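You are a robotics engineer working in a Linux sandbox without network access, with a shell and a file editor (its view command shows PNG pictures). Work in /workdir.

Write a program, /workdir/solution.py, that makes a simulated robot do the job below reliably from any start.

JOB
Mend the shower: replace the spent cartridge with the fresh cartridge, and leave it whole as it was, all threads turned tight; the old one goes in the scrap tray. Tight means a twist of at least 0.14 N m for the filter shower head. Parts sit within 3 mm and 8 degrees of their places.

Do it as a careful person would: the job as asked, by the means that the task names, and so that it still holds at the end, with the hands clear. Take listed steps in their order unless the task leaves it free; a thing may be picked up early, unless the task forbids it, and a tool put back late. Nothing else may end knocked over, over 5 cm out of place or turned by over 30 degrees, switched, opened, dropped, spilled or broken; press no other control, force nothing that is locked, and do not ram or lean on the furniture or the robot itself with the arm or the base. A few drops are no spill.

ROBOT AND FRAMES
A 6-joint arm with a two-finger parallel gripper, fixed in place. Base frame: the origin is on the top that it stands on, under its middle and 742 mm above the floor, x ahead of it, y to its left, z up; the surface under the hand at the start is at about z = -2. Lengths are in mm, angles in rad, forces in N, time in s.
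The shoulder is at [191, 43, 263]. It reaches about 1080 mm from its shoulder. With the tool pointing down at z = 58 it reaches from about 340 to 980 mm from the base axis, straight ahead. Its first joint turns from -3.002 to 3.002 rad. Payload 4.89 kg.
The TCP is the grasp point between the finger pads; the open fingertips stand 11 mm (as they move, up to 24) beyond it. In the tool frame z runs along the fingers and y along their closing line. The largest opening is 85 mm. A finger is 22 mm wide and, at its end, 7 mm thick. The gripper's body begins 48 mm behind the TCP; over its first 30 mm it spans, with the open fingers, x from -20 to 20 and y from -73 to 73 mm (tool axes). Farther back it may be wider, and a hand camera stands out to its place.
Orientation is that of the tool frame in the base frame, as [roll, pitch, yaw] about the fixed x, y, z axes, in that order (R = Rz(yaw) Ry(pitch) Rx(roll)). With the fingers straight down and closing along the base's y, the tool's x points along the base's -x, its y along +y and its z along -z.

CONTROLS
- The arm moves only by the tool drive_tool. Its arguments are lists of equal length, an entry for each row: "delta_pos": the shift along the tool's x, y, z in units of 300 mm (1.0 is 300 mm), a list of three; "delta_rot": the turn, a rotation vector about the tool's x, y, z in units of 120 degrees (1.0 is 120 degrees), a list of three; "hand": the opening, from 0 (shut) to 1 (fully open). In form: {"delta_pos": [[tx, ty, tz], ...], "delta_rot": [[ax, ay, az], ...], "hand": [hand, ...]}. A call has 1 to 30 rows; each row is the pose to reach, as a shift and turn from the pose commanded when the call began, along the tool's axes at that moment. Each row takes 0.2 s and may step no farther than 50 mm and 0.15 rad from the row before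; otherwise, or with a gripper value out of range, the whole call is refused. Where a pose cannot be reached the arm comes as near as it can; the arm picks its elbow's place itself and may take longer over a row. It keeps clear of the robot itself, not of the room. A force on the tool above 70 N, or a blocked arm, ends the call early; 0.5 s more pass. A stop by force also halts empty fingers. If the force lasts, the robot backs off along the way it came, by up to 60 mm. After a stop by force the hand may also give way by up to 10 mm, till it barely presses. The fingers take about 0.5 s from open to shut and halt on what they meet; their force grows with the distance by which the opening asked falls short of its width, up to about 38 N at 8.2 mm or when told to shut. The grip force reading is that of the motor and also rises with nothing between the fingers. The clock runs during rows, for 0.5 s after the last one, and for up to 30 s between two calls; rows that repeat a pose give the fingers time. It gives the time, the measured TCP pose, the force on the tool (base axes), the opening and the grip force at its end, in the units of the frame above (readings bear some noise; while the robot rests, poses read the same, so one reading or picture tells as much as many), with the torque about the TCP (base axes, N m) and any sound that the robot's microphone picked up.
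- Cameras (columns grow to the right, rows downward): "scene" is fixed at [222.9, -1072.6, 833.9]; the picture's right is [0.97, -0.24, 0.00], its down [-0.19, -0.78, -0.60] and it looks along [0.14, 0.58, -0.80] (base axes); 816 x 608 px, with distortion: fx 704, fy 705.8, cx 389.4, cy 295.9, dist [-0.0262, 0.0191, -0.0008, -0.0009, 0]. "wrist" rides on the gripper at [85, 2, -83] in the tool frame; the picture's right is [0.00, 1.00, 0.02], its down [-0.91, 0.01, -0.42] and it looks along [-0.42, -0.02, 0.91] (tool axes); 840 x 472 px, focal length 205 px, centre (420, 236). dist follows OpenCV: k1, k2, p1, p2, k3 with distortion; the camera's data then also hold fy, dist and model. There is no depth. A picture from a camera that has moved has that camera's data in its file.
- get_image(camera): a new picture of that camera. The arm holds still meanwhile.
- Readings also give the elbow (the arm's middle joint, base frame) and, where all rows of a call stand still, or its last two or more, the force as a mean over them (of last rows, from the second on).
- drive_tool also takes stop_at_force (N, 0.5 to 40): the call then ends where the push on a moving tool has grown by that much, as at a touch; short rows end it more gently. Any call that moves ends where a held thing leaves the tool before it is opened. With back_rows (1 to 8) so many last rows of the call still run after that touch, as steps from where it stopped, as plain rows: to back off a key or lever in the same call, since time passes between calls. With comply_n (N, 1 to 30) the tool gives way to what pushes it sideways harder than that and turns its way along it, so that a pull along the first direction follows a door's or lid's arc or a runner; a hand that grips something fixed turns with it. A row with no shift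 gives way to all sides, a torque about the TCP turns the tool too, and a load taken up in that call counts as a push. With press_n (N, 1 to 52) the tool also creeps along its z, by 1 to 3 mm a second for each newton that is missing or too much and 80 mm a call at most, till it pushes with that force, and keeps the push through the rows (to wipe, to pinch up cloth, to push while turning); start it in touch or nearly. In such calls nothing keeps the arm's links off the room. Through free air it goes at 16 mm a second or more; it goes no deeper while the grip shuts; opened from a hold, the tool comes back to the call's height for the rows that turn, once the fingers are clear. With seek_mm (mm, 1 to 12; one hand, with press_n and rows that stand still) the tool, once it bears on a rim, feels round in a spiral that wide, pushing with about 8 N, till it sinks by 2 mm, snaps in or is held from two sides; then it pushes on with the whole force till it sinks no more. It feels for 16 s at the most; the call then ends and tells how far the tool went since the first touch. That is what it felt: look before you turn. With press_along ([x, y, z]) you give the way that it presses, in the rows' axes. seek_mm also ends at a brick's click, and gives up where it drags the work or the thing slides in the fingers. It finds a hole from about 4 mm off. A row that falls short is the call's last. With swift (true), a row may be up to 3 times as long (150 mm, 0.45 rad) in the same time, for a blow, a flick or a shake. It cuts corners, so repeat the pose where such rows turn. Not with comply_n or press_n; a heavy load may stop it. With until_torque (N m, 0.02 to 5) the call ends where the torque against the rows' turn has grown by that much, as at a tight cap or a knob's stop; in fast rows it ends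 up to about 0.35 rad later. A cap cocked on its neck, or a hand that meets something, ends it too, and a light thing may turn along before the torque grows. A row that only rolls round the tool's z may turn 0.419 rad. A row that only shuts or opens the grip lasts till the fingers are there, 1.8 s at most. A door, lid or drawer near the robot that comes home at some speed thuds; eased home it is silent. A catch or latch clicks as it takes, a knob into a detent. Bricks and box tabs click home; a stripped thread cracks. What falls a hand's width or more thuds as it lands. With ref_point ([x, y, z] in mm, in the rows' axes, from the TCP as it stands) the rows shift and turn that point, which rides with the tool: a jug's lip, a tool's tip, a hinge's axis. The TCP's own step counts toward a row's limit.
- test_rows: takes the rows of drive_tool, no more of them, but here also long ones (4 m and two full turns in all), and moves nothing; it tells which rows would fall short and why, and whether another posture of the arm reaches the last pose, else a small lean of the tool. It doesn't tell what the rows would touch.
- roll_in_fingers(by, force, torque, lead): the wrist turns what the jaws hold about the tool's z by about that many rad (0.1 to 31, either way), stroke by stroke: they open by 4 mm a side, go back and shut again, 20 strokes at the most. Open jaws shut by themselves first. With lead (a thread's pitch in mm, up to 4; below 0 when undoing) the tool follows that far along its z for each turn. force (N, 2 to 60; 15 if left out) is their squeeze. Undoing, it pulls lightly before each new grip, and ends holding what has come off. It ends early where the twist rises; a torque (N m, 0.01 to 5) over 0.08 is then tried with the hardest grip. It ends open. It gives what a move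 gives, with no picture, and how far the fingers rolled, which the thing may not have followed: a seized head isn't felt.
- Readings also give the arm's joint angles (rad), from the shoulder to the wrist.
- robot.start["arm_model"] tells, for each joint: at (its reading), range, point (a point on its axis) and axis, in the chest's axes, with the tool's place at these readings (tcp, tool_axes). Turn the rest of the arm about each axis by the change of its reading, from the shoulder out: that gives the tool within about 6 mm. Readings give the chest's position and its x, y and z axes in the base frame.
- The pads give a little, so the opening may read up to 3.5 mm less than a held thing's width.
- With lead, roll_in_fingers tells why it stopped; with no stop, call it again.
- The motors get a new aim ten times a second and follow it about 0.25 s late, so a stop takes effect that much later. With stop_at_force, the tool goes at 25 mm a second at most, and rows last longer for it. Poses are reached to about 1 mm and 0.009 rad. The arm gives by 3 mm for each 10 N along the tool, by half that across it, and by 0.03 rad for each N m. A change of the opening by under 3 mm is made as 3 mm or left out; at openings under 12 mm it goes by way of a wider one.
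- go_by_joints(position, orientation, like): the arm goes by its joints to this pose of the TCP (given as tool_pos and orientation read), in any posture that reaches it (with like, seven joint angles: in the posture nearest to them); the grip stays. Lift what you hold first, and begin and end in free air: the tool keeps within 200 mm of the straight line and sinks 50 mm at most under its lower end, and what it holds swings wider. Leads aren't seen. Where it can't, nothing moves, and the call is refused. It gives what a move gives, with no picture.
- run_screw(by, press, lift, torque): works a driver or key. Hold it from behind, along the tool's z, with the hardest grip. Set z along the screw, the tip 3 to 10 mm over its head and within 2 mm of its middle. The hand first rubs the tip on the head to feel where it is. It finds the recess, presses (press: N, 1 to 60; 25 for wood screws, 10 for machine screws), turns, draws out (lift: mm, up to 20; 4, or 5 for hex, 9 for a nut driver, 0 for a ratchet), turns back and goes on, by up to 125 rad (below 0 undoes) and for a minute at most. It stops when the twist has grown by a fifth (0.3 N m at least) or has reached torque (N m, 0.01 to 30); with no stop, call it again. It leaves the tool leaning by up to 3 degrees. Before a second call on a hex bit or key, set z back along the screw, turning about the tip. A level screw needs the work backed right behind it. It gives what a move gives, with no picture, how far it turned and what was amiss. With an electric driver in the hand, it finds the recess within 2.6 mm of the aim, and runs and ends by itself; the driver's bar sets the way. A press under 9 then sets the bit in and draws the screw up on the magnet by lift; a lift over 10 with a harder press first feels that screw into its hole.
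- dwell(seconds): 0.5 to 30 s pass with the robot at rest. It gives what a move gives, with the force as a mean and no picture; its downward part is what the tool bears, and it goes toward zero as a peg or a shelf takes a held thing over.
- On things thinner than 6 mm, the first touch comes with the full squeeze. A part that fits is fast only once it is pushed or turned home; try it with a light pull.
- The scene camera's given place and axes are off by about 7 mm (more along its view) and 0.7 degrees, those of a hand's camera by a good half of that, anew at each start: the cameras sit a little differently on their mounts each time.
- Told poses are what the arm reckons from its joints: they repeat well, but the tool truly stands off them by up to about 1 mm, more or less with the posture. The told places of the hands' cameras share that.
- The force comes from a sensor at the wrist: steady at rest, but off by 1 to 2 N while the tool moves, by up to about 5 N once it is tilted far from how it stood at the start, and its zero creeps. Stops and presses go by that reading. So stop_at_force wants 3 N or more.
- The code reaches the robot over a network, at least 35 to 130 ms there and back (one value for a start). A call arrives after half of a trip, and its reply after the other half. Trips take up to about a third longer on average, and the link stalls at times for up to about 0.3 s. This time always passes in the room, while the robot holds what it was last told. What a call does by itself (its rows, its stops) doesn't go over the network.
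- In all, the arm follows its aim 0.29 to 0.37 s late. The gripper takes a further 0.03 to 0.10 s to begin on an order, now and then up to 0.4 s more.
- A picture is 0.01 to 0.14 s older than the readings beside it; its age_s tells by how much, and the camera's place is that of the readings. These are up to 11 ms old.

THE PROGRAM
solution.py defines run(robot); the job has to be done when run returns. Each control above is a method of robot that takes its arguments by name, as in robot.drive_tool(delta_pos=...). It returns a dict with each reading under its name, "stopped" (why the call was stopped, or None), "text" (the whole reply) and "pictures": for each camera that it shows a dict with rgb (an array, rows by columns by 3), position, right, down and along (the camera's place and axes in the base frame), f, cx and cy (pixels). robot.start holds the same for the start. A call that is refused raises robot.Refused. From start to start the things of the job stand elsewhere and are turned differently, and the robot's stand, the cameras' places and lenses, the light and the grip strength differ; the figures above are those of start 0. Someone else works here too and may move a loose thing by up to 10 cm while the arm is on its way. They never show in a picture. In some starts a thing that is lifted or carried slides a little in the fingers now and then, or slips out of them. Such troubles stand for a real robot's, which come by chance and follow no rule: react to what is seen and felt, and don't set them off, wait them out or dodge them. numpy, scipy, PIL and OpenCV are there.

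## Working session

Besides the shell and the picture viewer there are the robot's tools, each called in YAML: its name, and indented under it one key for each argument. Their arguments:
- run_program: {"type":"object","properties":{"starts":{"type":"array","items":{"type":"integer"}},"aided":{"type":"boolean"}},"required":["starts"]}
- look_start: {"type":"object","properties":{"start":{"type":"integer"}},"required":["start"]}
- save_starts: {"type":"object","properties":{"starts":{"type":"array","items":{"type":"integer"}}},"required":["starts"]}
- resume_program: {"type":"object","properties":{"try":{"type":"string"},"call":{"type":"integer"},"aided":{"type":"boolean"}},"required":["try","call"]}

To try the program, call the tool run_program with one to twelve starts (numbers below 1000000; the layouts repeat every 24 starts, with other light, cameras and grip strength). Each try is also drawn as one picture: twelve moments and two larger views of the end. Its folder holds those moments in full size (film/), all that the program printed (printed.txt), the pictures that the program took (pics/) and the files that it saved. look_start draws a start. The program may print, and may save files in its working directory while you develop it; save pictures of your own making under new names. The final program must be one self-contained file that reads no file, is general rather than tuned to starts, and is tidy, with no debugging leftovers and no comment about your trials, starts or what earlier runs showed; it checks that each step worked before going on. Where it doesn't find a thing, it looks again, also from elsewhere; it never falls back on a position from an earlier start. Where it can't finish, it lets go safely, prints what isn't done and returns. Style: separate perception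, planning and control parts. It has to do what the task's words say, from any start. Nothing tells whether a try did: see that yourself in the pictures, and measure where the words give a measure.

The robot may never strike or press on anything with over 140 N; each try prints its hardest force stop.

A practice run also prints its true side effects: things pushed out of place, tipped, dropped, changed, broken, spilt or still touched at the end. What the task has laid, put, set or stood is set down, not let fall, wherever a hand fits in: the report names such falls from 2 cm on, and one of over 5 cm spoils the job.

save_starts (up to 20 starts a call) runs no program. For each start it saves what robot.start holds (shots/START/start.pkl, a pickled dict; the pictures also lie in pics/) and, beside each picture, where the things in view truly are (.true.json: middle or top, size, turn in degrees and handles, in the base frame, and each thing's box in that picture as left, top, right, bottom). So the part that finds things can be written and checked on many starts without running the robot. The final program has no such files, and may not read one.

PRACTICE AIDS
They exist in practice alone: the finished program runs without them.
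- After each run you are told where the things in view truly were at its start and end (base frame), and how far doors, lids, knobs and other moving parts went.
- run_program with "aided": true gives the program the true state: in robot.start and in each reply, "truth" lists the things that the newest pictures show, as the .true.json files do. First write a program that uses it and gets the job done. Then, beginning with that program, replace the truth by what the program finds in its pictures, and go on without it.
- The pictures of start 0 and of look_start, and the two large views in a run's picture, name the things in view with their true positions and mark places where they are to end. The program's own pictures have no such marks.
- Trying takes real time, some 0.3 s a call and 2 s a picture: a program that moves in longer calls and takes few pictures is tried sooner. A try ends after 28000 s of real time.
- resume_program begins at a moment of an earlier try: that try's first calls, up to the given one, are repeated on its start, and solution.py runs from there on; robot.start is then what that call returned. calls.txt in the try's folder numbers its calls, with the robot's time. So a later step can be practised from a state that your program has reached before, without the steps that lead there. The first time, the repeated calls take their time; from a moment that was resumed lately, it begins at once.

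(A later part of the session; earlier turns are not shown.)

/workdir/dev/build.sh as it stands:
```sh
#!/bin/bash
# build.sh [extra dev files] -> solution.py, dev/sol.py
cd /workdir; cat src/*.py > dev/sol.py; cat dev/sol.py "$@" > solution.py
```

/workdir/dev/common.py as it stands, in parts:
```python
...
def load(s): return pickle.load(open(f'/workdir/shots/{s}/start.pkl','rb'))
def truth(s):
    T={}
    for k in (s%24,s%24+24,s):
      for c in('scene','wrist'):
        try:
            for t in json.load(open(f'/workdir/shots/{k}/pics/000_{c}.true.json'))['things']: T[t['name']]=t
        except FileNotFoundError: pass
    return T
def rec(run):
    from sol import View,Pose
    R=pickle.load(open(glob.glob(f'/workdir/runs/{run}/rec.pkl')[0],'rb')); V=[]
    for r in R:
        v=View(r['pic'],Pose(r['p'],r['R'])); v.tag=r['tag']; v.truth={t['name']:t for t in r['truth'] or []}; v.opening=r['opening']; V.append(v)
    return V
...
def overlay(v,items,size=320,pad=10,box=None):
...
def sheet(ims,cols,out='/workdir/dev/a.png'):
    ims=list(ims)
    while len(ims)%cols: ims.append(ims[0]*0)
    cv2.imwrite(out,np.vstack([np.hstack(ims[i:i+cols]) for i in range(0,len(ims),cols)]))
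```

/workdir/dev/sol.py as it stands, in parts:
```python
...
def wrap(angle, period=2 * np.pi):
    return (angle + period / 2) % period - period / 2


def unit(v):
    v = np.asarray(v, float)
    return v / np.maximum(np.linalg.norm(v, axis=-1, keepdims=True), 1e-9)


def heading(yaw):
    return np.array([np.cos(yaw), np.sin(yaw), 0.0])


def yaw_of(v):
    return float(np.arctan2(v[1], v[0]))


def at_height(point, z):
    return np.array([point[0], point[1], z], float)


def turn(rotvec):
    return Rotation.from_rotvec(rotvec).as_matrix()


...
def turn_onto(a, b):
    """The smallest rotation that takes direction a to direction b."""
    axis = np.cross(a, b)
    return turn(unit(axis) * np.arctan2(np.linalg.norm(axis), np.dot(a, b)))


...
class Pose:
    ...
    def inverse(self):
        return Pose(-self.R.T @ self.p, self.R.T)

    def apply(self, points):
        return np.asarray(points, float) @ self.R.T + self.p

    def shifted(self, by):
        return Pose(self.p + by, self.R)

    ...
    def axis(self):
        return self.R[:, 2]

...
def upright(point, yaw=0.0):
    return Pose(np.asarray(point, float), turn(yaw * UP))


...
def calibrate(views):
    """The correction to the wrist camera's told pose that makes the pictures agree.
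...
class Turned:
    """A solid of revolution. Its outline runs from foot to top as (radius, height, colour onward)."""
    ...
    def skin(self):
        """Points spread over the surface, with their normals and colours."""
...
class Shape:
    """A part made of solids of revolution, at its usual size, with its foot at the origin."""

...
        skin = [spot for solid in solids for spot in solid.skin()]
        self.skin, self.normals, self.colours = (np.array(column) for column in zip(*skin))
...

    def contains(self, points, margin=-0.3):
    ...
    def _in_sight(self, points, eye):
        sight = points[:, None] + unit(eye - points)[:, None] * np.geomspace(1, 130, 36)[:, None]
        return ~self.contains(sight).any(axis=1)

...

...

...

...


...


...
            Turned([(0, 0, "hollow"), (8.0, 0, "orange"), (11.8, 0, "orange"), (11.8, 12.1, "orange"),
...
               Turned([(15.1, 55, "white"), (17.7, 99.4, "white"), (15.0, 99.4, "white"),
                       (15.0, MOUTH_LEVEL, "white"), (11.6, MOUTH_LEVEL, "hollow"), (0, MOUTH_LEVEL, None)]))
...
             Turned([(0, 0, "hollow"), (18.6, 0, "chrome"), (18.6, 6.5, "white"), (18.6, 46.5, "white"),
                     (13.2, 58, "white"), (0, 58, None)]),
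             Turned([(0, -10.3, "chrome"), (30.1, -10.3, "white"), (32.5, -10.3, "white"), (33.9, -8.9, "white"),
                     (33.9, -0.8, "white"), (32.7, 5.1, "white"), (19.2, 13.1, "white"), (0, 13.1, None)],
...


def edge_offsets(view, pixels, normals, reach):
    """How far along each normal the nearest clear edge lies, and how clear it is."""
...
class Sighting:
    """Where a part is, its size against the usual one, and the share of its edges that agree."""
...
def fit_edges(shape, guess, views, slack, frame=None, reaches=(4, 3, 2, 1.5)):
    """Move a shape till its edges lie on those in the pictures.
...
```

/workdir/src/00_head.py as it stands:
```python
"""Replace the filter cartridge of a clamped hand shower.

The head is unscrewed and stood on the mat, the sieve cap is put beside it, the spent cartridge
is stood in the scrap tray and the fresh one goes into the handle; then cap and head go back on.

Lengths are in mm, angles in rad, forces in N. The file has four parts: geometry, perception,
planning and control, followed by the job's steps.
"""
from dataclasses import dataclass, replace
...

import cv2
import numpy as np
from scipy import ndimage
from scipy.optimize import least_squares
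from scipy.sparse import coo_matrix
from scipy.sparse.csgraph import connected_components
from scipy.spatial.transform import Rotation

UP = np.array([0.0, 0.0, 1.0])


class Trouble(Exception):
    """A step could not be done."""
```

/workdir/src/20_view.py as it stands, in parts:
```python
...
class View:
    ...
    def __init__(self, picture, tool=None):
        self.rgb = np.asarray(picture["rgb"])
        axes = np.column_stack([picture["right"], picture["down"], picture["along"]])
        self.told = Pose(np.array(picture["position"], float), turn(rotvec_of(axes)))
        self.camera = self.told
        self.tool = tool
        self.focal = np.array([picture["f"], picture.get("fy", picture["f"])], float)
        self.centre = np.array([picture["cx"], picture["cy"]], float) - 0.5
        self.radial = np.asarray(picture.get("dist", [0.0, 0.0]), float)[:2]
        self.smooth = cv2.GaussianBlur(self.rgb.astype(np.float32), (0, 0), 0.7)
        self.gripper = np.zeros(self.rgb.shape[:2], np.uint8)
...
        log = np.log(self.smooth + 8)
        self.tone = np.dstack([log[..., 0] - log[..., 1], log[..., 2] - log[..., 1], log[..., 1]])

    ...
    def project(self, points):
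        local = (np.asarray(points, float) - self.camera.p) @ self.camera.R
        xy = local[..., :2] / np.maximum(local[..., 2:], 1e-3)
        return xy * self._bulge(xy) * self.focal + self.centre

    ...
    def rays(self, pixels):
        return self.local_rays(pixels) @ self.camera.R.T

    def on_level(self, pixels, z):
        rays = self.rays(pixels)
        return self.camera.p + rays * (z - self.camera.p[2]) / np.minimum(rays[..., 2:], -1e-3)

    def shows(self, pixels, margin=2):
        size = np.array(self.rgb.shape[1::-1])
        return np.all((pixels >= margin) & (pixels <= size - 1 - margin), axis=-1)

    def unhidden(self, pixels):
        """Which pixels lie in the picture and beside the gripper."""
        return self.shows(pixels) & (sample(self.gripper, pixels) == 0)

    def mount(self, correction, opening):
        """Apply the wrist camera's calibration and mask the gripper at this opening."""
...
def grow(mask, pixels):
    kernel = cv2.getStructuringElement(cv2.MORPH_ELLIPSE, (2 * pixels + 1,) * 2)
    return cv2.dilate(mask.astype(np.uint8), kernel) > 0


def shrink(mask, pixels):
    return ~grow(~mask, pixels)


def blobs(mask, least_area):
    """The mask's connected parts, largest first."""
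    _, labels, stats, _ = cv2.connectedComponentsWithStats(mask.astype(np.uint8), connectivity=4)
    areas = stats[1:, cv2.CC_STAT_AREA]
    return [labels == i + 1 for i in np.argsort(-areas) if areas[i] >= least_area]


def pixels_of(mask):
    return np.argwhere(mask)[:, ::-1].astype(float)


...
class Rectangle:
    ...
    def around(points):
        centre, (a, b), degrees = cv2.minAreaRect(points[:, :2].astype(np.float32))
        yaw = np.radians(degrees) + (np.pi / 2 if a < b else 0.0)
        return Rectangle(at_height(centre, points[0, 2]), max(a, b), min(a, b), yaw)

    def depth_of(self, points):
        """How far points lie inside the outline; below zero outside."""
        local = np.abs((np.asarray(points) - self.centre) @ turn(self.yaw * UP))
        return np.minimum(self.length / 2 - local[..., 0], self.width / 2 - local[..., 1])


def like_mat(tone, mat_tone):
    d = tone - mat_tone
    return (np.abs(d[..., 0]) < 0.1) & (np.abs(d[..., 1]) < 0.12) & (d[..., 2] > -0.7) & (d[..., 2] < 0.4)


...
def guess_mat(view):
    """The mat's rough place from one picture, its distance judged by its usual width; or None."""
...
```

```bash
cd /workdir
python3 - <<'E'
s=open('src/30_shapes.py').read()
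i=s.index("    def front(self, eye)"); j=s.index("def cartridge_shape")
s=s[:i]+'''    def front(self, eye, colour):
        """Some of the skin's points of this colour that the eye sees."""
        points = self.skin[(self.colours == colour) & (np.sum(unit(eye - self.skin) * self.normals, axis=1) > 0.3)]
        points = points[::len(points) // 50 + 1]
        return points[self._in_sight(points, eye)]

    def halo(self, eye):
        """Points that the eye sees just outside the shape."""
        outward = unit(np.array([heading(a) for a in np.linspace(0, 2 * np.pi, 25)]) @ turn_onto(UP, unit(eye)).T)
        loop = self.skin[np.argmax(self.skin @ outward.T, axis=0)] + 5 * outward
        run = np.r_[0, np.cumsum(np.linalg.norm(np.diff(loop, axis=0), axis=1))]
        return np.column_stack([np.interp(np.linspace(0, run[-1], 40), run, column) for column in loop.T])

    def resting(self, place, scale, yaw=0.0, tilt=0.0):
        """The pose in which it touches the level of place, with its middle over place."""
        rotation = turn(yaw * UP) @ turn([0.0, tilt, 0.0])
        middle = rotation @ (self.height / 2 * UP)
        return Pose(place - scale * at_height(middle, (self.skin @ rotation[2]).min()), rotation)


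'''+s[j:]
s=s.replace('''    def __init__(self, name, *solids):
        self.name, self.solids = name, solids
''','''    def __init__(self, name, marks, rests, *solids):
        """marks are the colours to know it by, the main one last; rests are the tilts it can lie at."""
        self.name, self.marks, self.rests, self.solids = name, marks, np.radians(rests), solids
        self.round = len(solids) == 1
''').replace('''zip(*skin))
''','''zip(*skin))
        self.height = self.skin[:, 2].max()
        self.width = 2 * max(solid.r.max() for solid in solids)
''')
s=s[:s.index("def cartridge_shape")]+'''def cartridge(body, trim):
    return Turned([(0, 0, trim), (11.4, 0, trim), (11.4, 11, body), (11.4, 73, trim), (11.4, 79.9, body),
                   (11.4, 81.2, body), (7.3, 81.2, trim), (7.3, 87, trim), (0, 87, None)])


FRESH = Shape("fresh cartridge", ["blue", "white"], [0, 90], cartridge("white", "blue"))
SPENT = Shape("spent cartridge", ["brown"], [0, 90], cartridge("brown", "umber"))
CAP = Shape("sieve cap", ["mesh", "orange"], [0, 90, 180],
            Turned([(0, 0, "hollow"), (8.0, 0, "orange"), (11.8, 0, "orange"), (11.8, 12.1, "orange"),
                    (11.1, 12.8, "orange"), (8.4, 12.8, "mesh"), (0, 12.8, None)]))
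HANDLE = Shape("handle", ["white"], [0],
               Turned([(15.1, 55, "white"), (17.7, 99.4, "white"), (15.0, 99.4, "white"),
                       (15.0, MOUTH_LEVEL, "white"), (11.6, MOUTH_LEVEL, "hollow"), (0, MOUTH_LEVEL, None)]))
HEAD = Shape("shower head", ["white"], [0, 96, -96],
             Turned([(0, 0, "hollow"), (18.6, 0, "chrome"), (18.6, 6.5, "white"), (18.6, 46.5, "white"),
                     (13.2, 58, "white"), (0, 58, None)]),
             Turned([(0, -10.3, "chrome"), (30.1, -10.3, "white"), (32.5, -10.3, "white"), (33.9, -8.9, "white"),
                     (33.9, -0.8, "white"), (32.7, 5.1, "white"), (19.2, 13.1, "white"), (0, 13.1, None)],
                    Pose(np.array([0.4, 0.0, 82.2]), turn([0.0, -np.radians(100.8), 0.0]))))
SEAT_LEVELS = {FRESH: 46.5, SPENT: 46.5, CAP: 127.6, HEAD: 99.5}


'''
open('src/30_shapes.py','w').write(s)

s=open('src/20_view.py').read()
s=s.replace('''        return self


def sample(''','''        return self

    def colour(self, name, mat_tone):
        """How much each pixel looks like a colour of the palette, from 0 to 1."""
        if name not in self._colours:
            low, high = np.array(PALETTE[name], np.float32).T
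            tone = self.tone - mat_tone.astype(np.float32)
            outside = np.maximum(np.maximum(low - tone, tone - high), 0) / np.float32([0.05, 0.05, 0.2])
            self._colours[name] = np.exp(-np.sum(outside ** 2, axis=-1)) * (self.gripper == 0)
            self._colours[name][[0, -1]] = self._colours[name][:, [0, -1]] = 0
        return self._colours[name]


def sample(''').replace("        log = np.log(self.smooth","        self._colours = {}\n        log = np.log(self.smooth")
open('src/20_view.py','w').write(s)
E
cat > src/05_const.py <<'E'
# The kit at its usual size; the size at hand is measured on the head. Levels are above the mat.
MAT_WIDTH = 316.0
MAT_THICKNESS = 8.0
PLATE_LEVEL = 12.0
MOUTH_LEVEL = 109.0
TRAY_FLOOR_LEVEL = 4.0
TRAY_RIM_LEVEL = 30.0
LEAFLET_HEIGHT = 265.0
SURVEY_LEVEL = 330.0

# The head's thread: it takes after THREAD_LEAD_IN and is home THREAD_TURN later.
THREAD_PITCH = 3.0
THREAD_TURN = 6 * np.pi
THREAD_LEAD_IN = np.radians(8)
TIGHT_TWIST = 0.14
HOME_TWIST = 0.33

# Ranges of log(R/G), log(B/G) and log(G), each less that of the mat, which takes out the light.
PALETTE = {
    "white": [(0.08, 0.2), (-0.12, 0.04), (0.1, 1.2)],
    "blue": [(-1.0, -0.17), (0.11, 0.6), (-0.6, 0.9)],
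    "teal": [(-0.6, -0.15), (-0.1, 0.25), (-0.3, 0.8)],
    "orange": [(0.42, 0.8), (-0.65, -0.18), (-0.5, 0.7)],
    "mesh": [(0.08, 0.27), (-0.14, 0.02), (0.0, 0.7)],
    "brown": [(0.3, 0.75), (-0.55, -0.15), (-1.1, -0.1)],
    "red": [(0.5, 2.0), (-1.2, 0.4), (-1.4, 0.6)],
}

FULL_OPENING = 85.0
JOINT_MARGINS = np.array([0.1, 0.1, 0.2, 0.1, 0.1, 0.12])


E
cat > src/40_scene.py <<'E'
def level_grid(centre, reach, cell):
    steps = np.arange(-reach, reach + cell / 2, cell)
    return centre + np.stack(np.meshgrid(steps, steps, [0.0]), axis=-1)[:, :, 0]


def mat_level(views, mat_tone, rough):
    """The height at which the mat's outline agrees between the pictures."""
    outlines = []
    for view in views:
        mat = grow(shrink(like_mat(view.tone, mat_tone), 2), 2)
        outline = mat & ~shrink(mat, 1)
        pixels = pixels_of(outline & ~grow(view.gripper > 0, 4))
        pixels = pixels[np.abs(rough.depth_of(view.on_level(pixels, rough.centre[2]))) < 45]
        outlines.append((pixels[::3], cv2.distanceTransform((~outline).astype(np.uint8), cv2.DIST_L2, 5)))

    def disagreement(z):
        points = np.vstack([view.on_level(pixels, z) for view, (pixels, _) in zip(views, outlines)])
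        return sum(np.minimum(sample(distance, view.project(points)), 2.0).sum()
                   for view, (_, distance) in zip(views, outlines))

    return min(rough.centre[2] + np.arange(-70.0, 71.0), key=disagreement)


def count_votes(views, masks, points):
    """For each point, in how many pictures it lies in the mask, and in how many it shows at all."""
    votes, shown = np.zeros(points.shape[:-1]), np.zeros(points.shape[:-1])
    for view, mask in zip(views, masks):
        pixels = view.project(points)
        seen = view.unhidden(pixels)
        votes += seen * sample(mask.astype(np.float32), pixels)
        shown += seen
    return votes, shown


class Bench:
    """What stays put: the mat, where it is bare, the clamp's plate and the leaflet's side."""

    CELL = 4.0

    def __init__(self, views, points, rough):
        tones = [found[2] for found in map(find_tray_on_mat, views) if found]
        if not tones:
            raise Trouble("the mat with the scrap tray is not seen")
        self.tone = np.median(tones, axis=0)
        self.level = mat_level(views, self.tone, rough)
        self.grid = level_grid(at_height(rough.centre, self.level), 720, self.CELL)
        votes, shown = count_votes(views, [like_mat(view.tone, self.tone) for view in views], self.grid)
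        mat = blobs(grow(shrink((votes >= 2) & (votes > 0.6 * shown), 3), 3), 4000)
        if not mat:
            raise Trouble("the mat's outline is not seen")
        self.mat = Rectangle.around(self.grid[mat[0]])
        self.bare = (votes >= 1.7) & (self.mat.depth_of(self.grid) > 0)
        self.plate = self.find_plate(views)
        local = upright(self.mat.centre, self.mat.yaw).inverse().apply(points)
        beyond = np.abs(local[:, 1]) - self.mat.width / 2
        standing = local[(local[:, 2] > 20) & (local[:, 2] < LEAFLET_HEIGHT) & (beyond > 15) & (beyond < 200)]
        self.toward_leaflet = heading(self.mat.yaw + np.pi / 2) * (1 if np.sign(standing[:, 1]).sum() > 0 else -1)

    def find_plate(self, views):
        grid = level_grid(self.mat.centre + PLATE_LEVEL * UP, 400, 2.0)
        votes, shown = count_votes(views, [view.colour("teal", self.tone) for view in views], grid)
        teal = (votes > 1.4) & (votes > 0.3 * shown) & (self.mat.depth_of(grid) > -10)
        for blob in blobs(grow(shrink(teal, 1), 5), 1000):
            plate = Rectangle.around(grid[blob & teal])
            if 125 < plate.length < 165 and 90 < plate.width < 122:
                return plate
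        raise Trouble("the clamp's plate is not seen")

    def find_tray(self, view):
        """The outline of the scrap tray's rim, or None."""
        red = view.colour("red", self.tone) > 0.5
        pixels = pixels_of(red)
        red[red] = self.mat.depth_of(view.on_level(pixels, self.level)) > 0
        for blob in blobs(grow(shrink(red, 3), 3), 400)[:3]:
            tray = Rectangle.around(view.on_level(pixels_of(blob), self.level + TRAY_RIM_LEVEL))
            if 125 < tray.length < 195 and 108 < tray.width < 170:
                return tray
        return None

    def ground(self, points):
        """The points, brought to the level of the table, mat or plate under them."""
        z = self.level - MAT_THICKNESS * (self.mat.depth_of(points) < 0) + PLATE_LEVEL * (self.plate.depth_of(points) > 0)
        return np.concatenate([points[..., :2], z[..., None]], axis=-1)

    def likeness(self, view, shape, pose, scale, shifts=np.zeros((1, 3))):
        """For each shift of the pose: how well the colours fit the shape, and end where it ends."""
        eye = pose.inverse().apply(view.camera.p) / scale

        def share(points, colour):
            pixels = view.project(pose.apply(scale * points) + shifts[:, None])
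            return sample(view.colour(colour, self.tone), pixels).mean(axis=1)

        fronts = [(shape.front(eye, colour), colour) for colour in shape.marks]
        shares = [share(points, colour) for points, colour in fronts if len(points) > 3]
        return np.prod(shares, axis=0) ** (1 / max(len(shares), 1)) - 0.7 * share(shape.halo(eye), shape.marks[-1])

    def search(self, view, shape, scale, centre, reach, tilts=(0.0,), avoid=()):
        """The best match for a part that rests at one of these tilts within reach of centre, or None."""
        tile = level_grid(np.zeros(3), 18, 3.0).reshape(-1, 3)
        places = self.ground(level_grid(centre, 36 * np.ceil(reach / 36), 36.0).reshape(-1, 3))
        places = places[self.mat.depth_of(places) > (-150 if any(tilts) else -30)]
        places = places[(places - self.mat.centre) @ self.toward_leaflet < self.mat.width / 2 + 45]
        guesses = []
        for tilt, place in product(tilts, places):
            middle = shape.resting(place, scale, 0.0, tilt).apply(scale * shape.height / 2 * UP)
            if sample(view.colour(shape.marks[-1], self.tone), view.project(middle + tile)).sum() < 3:
                continue
            for yaw in np.linspace(0, 2 * np.pi, 1 if shape.round and abs(np.sin(tilt)) < 0.1 else 20, endpoint=False):
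                pose = shape.resting(place, scale, yaw, tilt)
                scores = self.likeness(view, shape, pose, scale, tile)
                pose = pose.shifted(tile[scores.argmax()])
                if scores.max() > 0.2 and all(np.linalg.norm((pose.p - p)[:2]) > 25 for p in avoid):
                    guesses.append((scores.max(), pose))
        guesses.sort(key=lambda guess: -guess[0])
        best, best_merit = None, 0.0
        for _, pose in guesses[:10]:
            seen = fit_edges(shape, Sighting(pose, scale), [view], resting_slack(shape, pose), middle_of(shape, pose))
            colours = self.likeness(view, shape, seen.pose, scale)[0]
            if seen.support > 0.55 and colours > 0.25 and seen.support + 0.5 * colours > best_merit:
                best, best_merit = seen, seen.support + 0.5 * colours
        return best

    def find_mounted_head(self, views):
        """The head as it sits on the handle, which also gives the size of the kit."""
        foot = at_height(self.plate.centre, self.level + SEAT_LEVELS[HEAD] + 2)
        yaws = np.radians(np.arange(0, 180, 7.5))
        yaw = max(yaws, key=lambda y: sum(self.likeness(view, HEAD, upright(foot, y + flip), 1.0)[0]
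                                          for view in views for flip in (0, np.pi)))
        fits = [fit_edges(HEAD, Sighting(upright(foot + 100 * (scale - 1) * UP, yaw + flip), scale), views,
                          [3, 3, 4, 0, 0, 0.2, 0.03], reaches=(7, 5, 3, 2, 1.5))
                for flip in (0, np.pi) for scale in (0.98, 1.03)]
        head = max(fits, key=lambda fit: fit.support)
        if head.support < 0.55:
            raise Trouble("the head is not seen on the handle")
        return head


def middle_of(shape, pose):
    return upright(pose.apply(shape.height / 2 * UP), yaw_of(pose.R[:, 1]) - np.pi / 2)


def resting_slack(shape, pose):
    """The doubt in the pose of a part at rest, in the frame of middle_of."""
    lying = abs(pose.axis[2]) < 0.9
    return [4, 4, 1.5, 0.1 * (lying and not shape.round), 0.05 * lying, 0.2 * (lying or not shape.round), 0]


E
sed -i 's/^from itertools import combinations/from itertools import combinations, product/' src/00_head.py
dev/build.sh; cat > dev/t.py <<'E'
from common import *
from sol import *
import time
for s in (0,2,11,15,20):
    V=rec(f'011_start{s}'); c,P=pickle.load(open(f'../runs/011_start{s}/cal.pkl','rb')); rough=guess_mat(V[0]); [v.mount(c,85) for v in V]; T=truth(s)
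    h=T['filter shower head']; f=T['fresh cartridge']; k=T['clamped shower handle']; t0=time.time()
    B=Bench(V[:9],P,rough); t1=time.time()
    print(s,'lvl',round(B.level-f['foot_top_z'][0],1),'mat',B.mat.centre,int(B.mat.length),int(B.mat.width),B.toward_leaflet,'plate',[((p.centre-k['centre'])[:2],round(np.degrees(wrap(p.yaw-np.radians(k['yaw']),np.pi)),1).item(),int(p.length),int(p.width)) for p in(B.plate,B.find_plate(V[9:13]))])
    H=B.find_mounted_head(V[9:13]); t2=time.time(); print('  head',H.pose.p-at_height(h['centre'],h['foot_top_z'][0]),round(np.degrees(wrap(H.pose.yaw+np.pi/2-np.radians(h['yaw']))),1),round(H.support,2))
    o=[B.search(v,FRESH,H.scale,B.mat.centre,450) for v in V]; t3=time.time()
    print('  fresh',*[x and f"{np.linalg.norm(x.pose.p[:2]-f['centre'][:2]):.1f}/{x.support:.2f}" for x in o])
    print('  tray',*[x and f"{np.linalg.norm(x.centre[:2]-T['scrap tray']['top'][:2]):.0f}" for x in map(B.find_tray,V)],'time',np.diff([t0,t1,t2,t3]))
E
cd dev; python3 t.py
```

```text
0 lvl -4.7 mat [ 384.97 -485.86    1.34] 830 308 [ 0.99  0.16 -0.  ] plate [(array([ 1.97, -0.86]), 0.0, 147, 107), (array([1.97, 1.14]), 0.0, 144, 108)]
  head [ 1.11  0.36 -0.66] 0.3 0.88
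  fresh 2.2/0.94 5.7/0.91 3.4/0.94 None 4.9/0.92 1.6/0.93 None None 3.9/0.90 None 3.1/0.92 None 4.6/0.89 1.1/0.89 0.2/0.93 0.8/0.90 1.7/0.90
  tray 6 5 3 5 3 8 6 2 3 None 4 6 4 None None None None time [3.14 0.68 6.43]
2 lvl -4.9 mat [ 927.53   65.66 -107.93] 861 319 [-0.99 -0.15  0.  ] plate [(array([0.33, 0.19]), 0.3, 153, 112), (array([-0.3,  0.3]), 0.3, 152, 110)]
  head [-0.14  0.54 -1.31] 0.3 0.85
  fresh 2.1/0.87 1.4/0.93 1.3/0.87 3.4/0.86 3.3/0.89 4.3/0.94 4.1/0.88 1.1/0.81 1.0/0.89 None 2.0/0.93 None 4.3/0.91 1.6/0.88 1.8/0.84 1.4/0.84 1.6/0.84
  tray 2 1 3 28 1 0 1 5 3 1 3 None 1 None None None None time [2.72 0.61 6.95]
11 lvl -2.1 mat [ 954.94 -145.75 -106.14] 814 303 [-1.   -0.05  0.  ] plate [(array([ 0.72, -0.82]), -0.3, 142, 104), (array([ 0.48, -0.86]), -0.2, 141, 103)]
  head [ 0.54 -0.61  0.54] -0.6 0.92
  fresh 2.4/0.89 2.4/0.92 2.1/0.93 None 3.1/0.89 None 4.2/0.74 1.6/0.90 1.8/0.89 1.7/0.92 1.9/0.93 3.4/0.91 3.1/0.91 0.6/0.91 0.5/0.93 0.7/0.93
  tray 5 6 7 3 3 0 2 10 7 None 10 6 5 None None None time [3.52 0.86 7.27]
15 lvl -3.7 mat [ 377.3  -465.23   -1.69] 869 324 [ 0.98  0.22 -0.  ] plate [(array([ 0.77, -0.11]), -0.5, 150, 112), (array([0.21, 0.12]), -0.7, 150, 110)]
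  head [ 0.06  0.21 -2.18] -0.9 0.83
  fresh 1.4/0.93 None None None 2.3/0.92 0.8/0.96 None None None None 0.7/0.92 0.5/0.95 0.9/0.93 0.4/0.93 0.1/0.93 0.3/0.95 0.4/0.92
  tray 7 14 5 4 2 10 7 1 2 None 11 None None None None None None time [3.19 0.68 7.26]
20 lvl -4.1 mat [ 399.75 -459.77    2.93] 825 308 [ 0.97  0.23 -0.  ] plate [(array([ 0.95, -1.33]), 0.2, 146, 108), (array([ 0.79, -1.13]), 0.4, 144, 107)]
  head [ 0.74 -0.66 -0.38] 0.5 0.76
  fresh None None 1.0/0.92 None None None None None None 1.5/0.86 0.5/0.89 None 1.9/0.92 1.5/0.79 1.0/0.81 1.3/0.85 1.3/0.78
  tray 5 1 3 4 1 9 7 1 3 None None None None None None None None time [2.33 0.63 6.06]
```

```bash
cd /workdir && ls && ls src dev runs && cat dev/build.sh && wc -l src/*.py
```

```text
dev
pics
runs
shots
solution.py
src
start0
dev:
a.png
b.png
build.sh
c0.pkl
common.py
dims.py
e1.py
e2.py
e_survey.py
lib0.py
m0.png
m1.png
m2.png
m3.png
mo.py
mont.py
rec.py
sol.py
t.py
tab.py

runs:
003_start0
004_start0
005_start0
006_start0
007_start0
008_start0
009_start0
010_start0
011_start0
011_start11
011_start15
011_start2
011_start20
011_start3
012_start3
013_start24

src:
00_head.py
05_const.py
10_geom.py
20_view.py
25_calib.py
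30_shapes.py
35_fit.py
40_scene.py
50_kin.py
70_arm.py
#!/bin/bash
# build.sh [extra dev files] -> solution.py, dev/sol.py
cd /workdir; cat src/*.py > dev/sol.py; cat dev/sol.py "$@" > solution.py
   26 src/00_head.py
   32 src/05_const.py
   90 src/10_geom.py
  172 src/20_view.py
   64 src/25_calib.py
  118 src/30_shapes.py
   73 src/35_fit.py
  147 src/40_scene.py
   63 src/50_kin.py
   86 src/70_arm.py
  871 total
```

```bash
cd /workdir && cat src/00_head.py src/05_const.py src/10_geom.py src/20_view.py src/25_calib.py
```

```text
"""Replace the filter cartridge of a clamped hand shower.

The head is unscrewed and stood on the mat, the sieve cap is put beside it, the spent cartridge
is stood in the scrap tray and the fresh one goes into the handle; then cap and head go back on.

Lengths are in mm, angles in rad, forces in N. The file has four parts: geometry, perception,
planning and control, followed by the job's steps.
"""
from dataclasses import dataclass, replace
from itertools import combinations, product

import cv2
import numpy as np
from scipy import ndimage
from scipy.optimize import least_squares
from scipy.sparse import coo_matrix
from scipy.sparse.csgraph import connected_components
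from scipy.spatial.transform import Rotation

UP = np.array([0.0, 0.0, 1.0])


class Trouble(Exception):
    """A step could not be done."""


# The kit at its usual size; the size at hand is measured on the head. Levels are above the mat.
MAT_WIDTH = 316.0
MAT_THICKNESS = 8.0
PLATE_LEVEL = 12.0
MOUTH_LEVEL = 109.0
TRAY_FLOOR_LEVEL = 4.0
TRAY_RIM_LEVEL = 30.0
LEAFLET_HEIGHT = 265.0
SURVEY_LEVEL = 330.0

# The head's thread: it takes after THREAD_LEAD_IN and is home THREAD_TURN later.
THREAD_PITCH = 3.0
THREAD_TURN = 6 * np.pi
THREAD_LEAD_IN = np.radians(8)
TIGHT_TWIST = 0.14
HOME_TWIST = 0.33

# Ranges of log(R/G), log(B/G) and log(G), each less that of the mat, which takes out the light.
PALETTE = {
    "white": [(0.08, 0.2), (-0.12, 0.04), (0.1, 1.2)],
    "blue": [(-1.0, -0.17), (0.11, 0.6), (-0.6, 0.9)],
    "teal": [(-0.6, -0.15), (-0.1, 0.25), (-0.3, 0.8)],
    "orange": [(0.42, 0.8), (-0.65, -0.18), (-0.5, 0.7)],
    "mesh": [(0.08, 0.27), (-0.14, 0.02), (0.0, 0.7)],
    "brown": [(0.3, 0.75), (-0.55, -0.15), (-1.1, -0.1)],
    "red": [(0.5, 2.0), (-1.2, 0.4), (-1.4, 0.6)],
}

FULL_OPENING = 85.0
JOINT_MARGINS = np.array([0.1, 0.1, 0.2, 0.1, 0.1, 0.12])


# ======================================================================================
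# Geometry
# ======================================================================================

def wrap(angle, period=2 * np.pi):
    return (angle + period / 2) % period - period / 2


def unit(v):
    v = np.asarray(v, float)
    return v / np.maximum(np.linalg.norm(v, axis=-1, keepdims=True), 1e-9)


def heading(yaw):
    return np.array([np.cos(yaw), np.sin(yaw), 0.0])


def yaw_of(v):
    return float(np.arctan2(v[1], v[0]))


def at_height(point, z):
    return np.array([point[0], point[1], z], float)


def turn(rotvec):
    return Rotation.from_rotvec(rotvec).as_matrix()


def rotvec_of(matrix):
    return Rotation.from_matrix(matrix).as_rotvec()


def turn_onto(a, b):
    """The smallest rotation that takes direction a to direction b."""
    axis = np.cross(a, b)
    return turn(unit(axis) * np.arctan2(np.linalg.norm(axis), np.dot(a, b)))


def pointing_down(yaw, lean=0.0):
    """Tool axes with the camera's side toward yaw; lean swings the fingers away from that side."""
    x = heading(yaw)
    return np.column_stack([x, np.cross(-UP, x), -UP]) @ turn([0.0, -lean, 0.0])


@dataclass(frozen=True)
class Pose:
    p: np.ndarray
    R: np.ndarray

    def __matmul__(self, other):
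        return Pose(self.p + self.R @ other.p, self.R @ other.R)

    def inverse(self):
        return Pose(-self.R.T @ self.p, self.R.T)

    def apply(self, points):
        return np.asarray(points, float) @ self.R.T + self.p

    def shifted(self, by):
        return Pose(self.p + by, self.R)

    def raised(self, by):
        return self.shifted(by * UP)

    def turned(self, rotation, about):
        return Pose(about + rotation @ (self.p - about), rotation @ self.R)

    @property
    def axis(self):
        return self.R[:, 2]

    @property
    def yaw(self):
        return yaw_of(self.R[:, 0])

    @property
    def tilt(self):
        return float(np.arccos(np.clip(self.R[2, 2], -1, 1)))


def upright(point, yaw=0.0):
    return Pose(np.asarray(point, float), turn(yaw * UP))


def finger_reach(opening):
    """How far the fingertips stand beyond the TCP."""
    return float(np.interp(opening, [0, 22, 45, 68, 85], [24.0, 23.8, 21.8, 17.0, 11.0]))


# ======================================================================================
# Perception
# ======================================================================================

class View:
    """A picture with its camera. tone holds log(R/G), log(B/G) and log(G) for each pixel."""

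    def __init__(self, picture, tool=None):
        self.rgb = np.asarray(picture["rgb"])
        axes = np.column_stack([picture["right"], picture["down"], picture["along"]])
        self.told = Pose(np.array(picture["position"], float), turn(rotvec_of(axes)))
        self.camera = self.told
        self.tool = tool
        self.focal = np.array([picture["f"], picture.get("fy", picture["f"])], float)
        self.centre = np.array([picture["cx"], picture["cy"]], float) - 0.5
        self.radial = np.asarray(picture.get("dist", [0.0, 0.0]), float)[:2]
        self.smooth = cv2.GaussianBlur(self.rgb.astype(np.float32), (0, 0), 0.7)
        self.gripper = np.zeros(self.rgb.shape[:2], np.uint8)
        self._colours = {}
        log = np.log(self.smooth + 8)
        self.tone = np.dstack([log[..., 0] - log[..., 1], log[..., 2] - log[..., 1], log[..., 1]])

    def _bulge(self, xy):
        r2 = np.sum(xy * xy, axis=-1, keepdims=True)
        return 1 + self.radial[0] * r2 + self.radial[1] * r2 * r2

    def project(self, points):
        local = (np.asarray(points, float) - self.camera.p) @ self.camera.R
        xy = local[..., :2] / np.maximum(local[..., 2:], 1e-3)
        return xy * self._bulge(xy) * self.focal + self.centre

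    def local_rays(self, pixels):
        seen = (np.asarray(pixels, float) - self.centre) / self.focal
        xy = seen
        for _ in range(4):
            xy = seen / self._bulge(xy)
        return unit(np.concatenate([xy, np.ones_like(xy[..., :1])], axis=-1))

    def rays(self, pixels):
        return self.local_rays(pixels) @ self.camera.R.T

    def on_level(self, pixels, z):
        rays = self.rays(pixels)
        return self.camera.p + rays * (z - self.camera.p[2]) / np.minimum(rays[..., 2:], -1e-3)

    def shows(self, pixels, margin=2):
        size = np.array(self.rgb.shape[1::-1])
        return np.all((pixels >= margin) & (pixels <= size - 1 - margin), axis=-1)

    def unhidden(self, pixels):
        """Which pixels lie in the picture and beside the gripper."""
        return self.shows(pixels) & (sample(self.gripper, pixels) == 0)

    def mount(self, correction, opening):
        """Apply the wrist camera's calibration and mask the gripper at this opening."""
        self.camera = self.told @ correction
        self.gripper[:] = 0
        tip, inner = finger_reach(opening), opening / 2
        for side in (-1, 1):
            pad = [(x, y, z) for x in (-12, 12) for y in (inner - 0.5, inner + 13) for z in (tip, tip - 40)]
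            links = [(x, y, z) for x in (-20, 20) for y, z in
                     ((inner, tip - 38), (inner + 26, tip - 38), (80, -55), (80, -90), (0, -90), (0, -48))]
            for corners in (pad, links):
                pixels = self.project(self.tool.apply(np.array(corners) * [1, side, 1]))
                cv2.fillConvexPoly(self.gripper, cv2.convexHull(np.clip(pixels, -1e4, 1e4).astype(np.int32)), 255)
        return self

    def colour(self, name, mat_tone):
        """How much each pixel looks like a colour of the palette, from 0 to 1."""
        if name not in self._colours:
            low, high = np.array(PALETTE[name], np.float32).T
            tone = self.tone - mat_tone.astype(np.float32)
            outside = np.maximum(np.maximum(low - tone, tone - high), 0) / np.float32([0.05, 0.05, 0.2])
            self._colours[name] = np.exp(-np.sum(outside ** 2, axis=-1)) * (self.gripper == 0)
            self._colours[name][[0, -1]] = self._colours[name][:, [0, -1]] = 0
        return self._colours[name]


def sample(image, pixels):
    """Bilinear samples of an image at an array of pixels of any shape."""
    flat = np.clip(pixels, -1e4, 1e4).astype(np.float32).reshape(-1, 2)
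    padded = np.resize(flat, (-(-len(flat) // 512), 512, 2))
    values = cv2.remap(image, padded, None, cv2.INTER_LINEAR, borderMode=cv2.BORDER_REPLICATE)
    values = values.reshape((-1,) + image.shape[2:])[:len(flat)]
    return values.reshape(pixels.shape[:-1] + image.shape[2:])


def grow(mask, pixels):
    kernel = cv2.getStructuringElement(cv2.MORPH_ELLIPSE, (2 * pixels + 1,) * 2)
    return cv2.dilate(mask.astype(np.uint8), kernel) > 0


def shrink(mask, pixels):
    return ~grow(~mask, pixels)


def blobs(mask, least_area):
    """The mask's connected parts, largest first."""
    _, labels, stats, _ = cv2.connectedComponentsWithStats(mask.astype(np.uint8), connectivity=4)
    areas = stats[1:, cv2.CC_STAT_AREA]
    return [labels == i + 1 for i in np.argsort(-areas) if areas[i] >= least_area]


def pixels_of(mask):
    return np.argwhere(mask)[:, ::-1].astype(float)


@dataclass(frozen=True)
class Rectangle:
    centre: np.ndarray
    length: float
    width: float
    yaw: float

    @staticmethod
    def around(points):
        centre, (a, b), degrees = cv2.minAreaRect(points[:, :2].astype(np.float32))
        yaw = np.radians(degrees) + (np.pi / 2 if a < b else 0.0)
        return Rectangle(at_height(centre, points[0, 2]), max(a, b), min(a, b), yaw)

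    def depth_of(self, points):
        """How far points lie inside the outline; below zero outside."""
        local = np.abs((np.asarray(points) - self.centre) @ turn(self.yaw * UP))
        return np.minimum(self.length / 2 - local[..., 0], self.width / 2 - local[..., 1])


def like_mat(tone, mat_tone):
    d = tone - mat_tone
    return (np.abs(d[..., 0]) < 0.1) & (np.abs(d[..., 1]) < 0.12) & (d[..., 2] > -0.7) & (d[..., 2] < 0.4)


def find_tray_on_mat(view):
    """Masks of the red tray and of the dull mat around it, and the mat's tone; or None."""
    tone = cv2.GaussianBlur(view.tone, (0, 0), 1.0)
    best = None
    for redness in np.arange(0.25, 0.9, 0.1):
        for blob in blobs(tone[..., 0] > redness, 500)[:25]:
            around = tone[grow(blob, 10) & ~grow(blob, 4)]
            mat_tone = np.median(around, axis=0)
            contrast = np.median(tone[blob][:, 0]) - mat_tone[0]
            hull = cv2.contourArea(cv2.convexHull(pixels_of(blob).astype(np.int32)))
            score = like_mat(around, mat_tone).mean() * min(1.0, blob.sum() / max(hull, 1.0))
            if abs(mat_tone[0]) < 0.25 and contrast > 0.45 and score > 0.55:
                score *= blob.sum() ** 0.3 * min(contrast, 0.7)
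                if best is None or score > best[0]:
                    best = (score, blob, mat_tone)
    if best is None:
        return None
    _, tray, mat_tone = best
    for _ in range(2):
        parts = blobs(grow(shrink(like_mat(tone, mat_tone), 3), 3), 1500)
        parts = [part for part in parts if (part & grow(tray, 12)).any()]
        if not parts:
            return None
        mat = np.any(parts, axis=0)
        mat_tone = np.median(tone[mat], axis=0)
    return tray, mat, mat_tone


def guess_mat(view):
    """The mat's rough place from one picture, its distance judged by its usual width; or None."""
    found = find_tray_on_mat(view)
    if found is None:
        return None
    pixels = pixels_of(found[0] | found[1])[::7]
    eye = view.camera.p[2]
    drop = 1000 * MAT_WIDTH / Rectangle.around(view.on_level(pixels, eye - 1000)).width
    mat = Rectangle.around(view.on_level(pixels, eye - drop))
    tray = Rectangle.around(view.on_level(pixels_of(found[0]), eye - drop))
    return mat if 100 < tray.width < 200 and mat.length > 1.5 * mat.width else None


def match_features(views):
    """Points seen in several pictures, as arrays of track number, view number and pixel."""
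    sift = cv2.SIFT_create(nfeatures=1500, contrastThreshold=0.015, enable_precise_upscale=True)
    pixels, descriptors = [], []
    for view in views:
        grey = cv2.cvtColor(view.rgb, cv2.COLOR_RGB2GRAY)
        grey = cv2.convertScaleAbs(grey, alpha=230 / np.percentile(grey, 98))
        keys, described = sift.detectAndCompute(grey, None)
        pixels.append(np.array([key.pt for key in keys]))
        descriptors.append(unit(np.sqrt(described)).astype(np.float32))
    first = np.cumsum([0] + [len(p) for p in pixels])
    rays = [view.rays(p).astype(np.float32) for view, p in zip(views, pixels)]
    links = []
    for i, j in combinations(range(len(views)), 2):
        baseline = views[j].camera.p - views[i].camera.p
        span = np.linalg.norm(baseline)
        if span < 40:
            continue
        off_plane = np.abs(unit(np.cross(rays[i], baseline)).astype(np.float32) @ rays[j].T)
        likeness = np.where(off_plane < 0.025 + 12 / span, descriptors[i] @ descriptors[j].T, 0)
        own, partner = np.arange(len(likeness)), likeness.argmax(axis=1)
        second, best = np.partition(likeness, -2, axis=1)[:, -2:].T
        good = (likeness.argmax(axis=0)[partner] == own) & (best > 0.9) & (1 - best < 0.6 * (1 - second))
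        links.append(np.column_stack([first[i] + own[good], first[j] + partner[good]]))
    links = np.vstack(links)
    graph = coo_matrix((np.ones(len(links)), links.T), shape=(first[-1],) * 2)
    tracks = connected_components(graph, directed=False)[1]
    return tracks, np.repeat(np.arange(len(views)), np.diff(first)), np.vstack(pixels)


def calibrate(views):
    """The correction to the wrist camera's told pose that makes the pictures agree.

    Also returns the places of the points that were matched between them.
    """
    tracks, owners, pixels = match_features(views)
    told_p = np.array([view.told.p for view in views])[owners]
    told_R = np.array([view.told.R for view in views])[owners]
    local = views[0].local_rays(pixels)

    def intersect(x, keep):
        track = np.unique(tracks[keep], return_inverse=True)[1]
        eyes = told_p[keep] + told_R[keep] @ x[:3]
        rays = np.einsum("nij,nj->ni", told_R[keep], local[keep] @ turn(x[3:] / 300).T)
        across = np.eye(3) - rays[:, :, None] * rays[:, None, :]
        normal, target = np.zeros((track.max() + 1, 3, 3)), np.zeros((track.max() + 1, 3, 1))
        np.add.at(normal, track, across)
        np.add.at(target, track, across @ eyes[:, :, None])
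        points = np.linalg.solve(normal + 1e-9 * np.eye(3), target)[..., 0]
        return points, (unit(points[track] - eyes) - rays) * views[0].focal[0]

    x, keep = np.zeros(6), np.ones(len(tracks), bool)
    for tolerance in (8.0, 2.0, 1.0, 0.7):
        keep &= np.bincount(tracks, keep)[tracks] >= 3
        if keep.sum() >= 100:
            keep[keep] = np.linalg.norm(intersect(x, keep)[1], axis=1) < tolerance
            keep &= np.bincount(tracks, keep)[tracks] >= 3
        if keep.sum() < 100:
            raise Trouble("too few points are seen to calibrate the wrist camera")
        x = least_squares(lambda x: np.r_[intersect(x, keep)[1].ravel(), 0.1 * x], x,
                          loss="soft_l1", f_scale=0.3, max_nfev=12).x
    return Pose(x[:3], turn(x[3:] / 300)), intersect(x, keep)[0]
```

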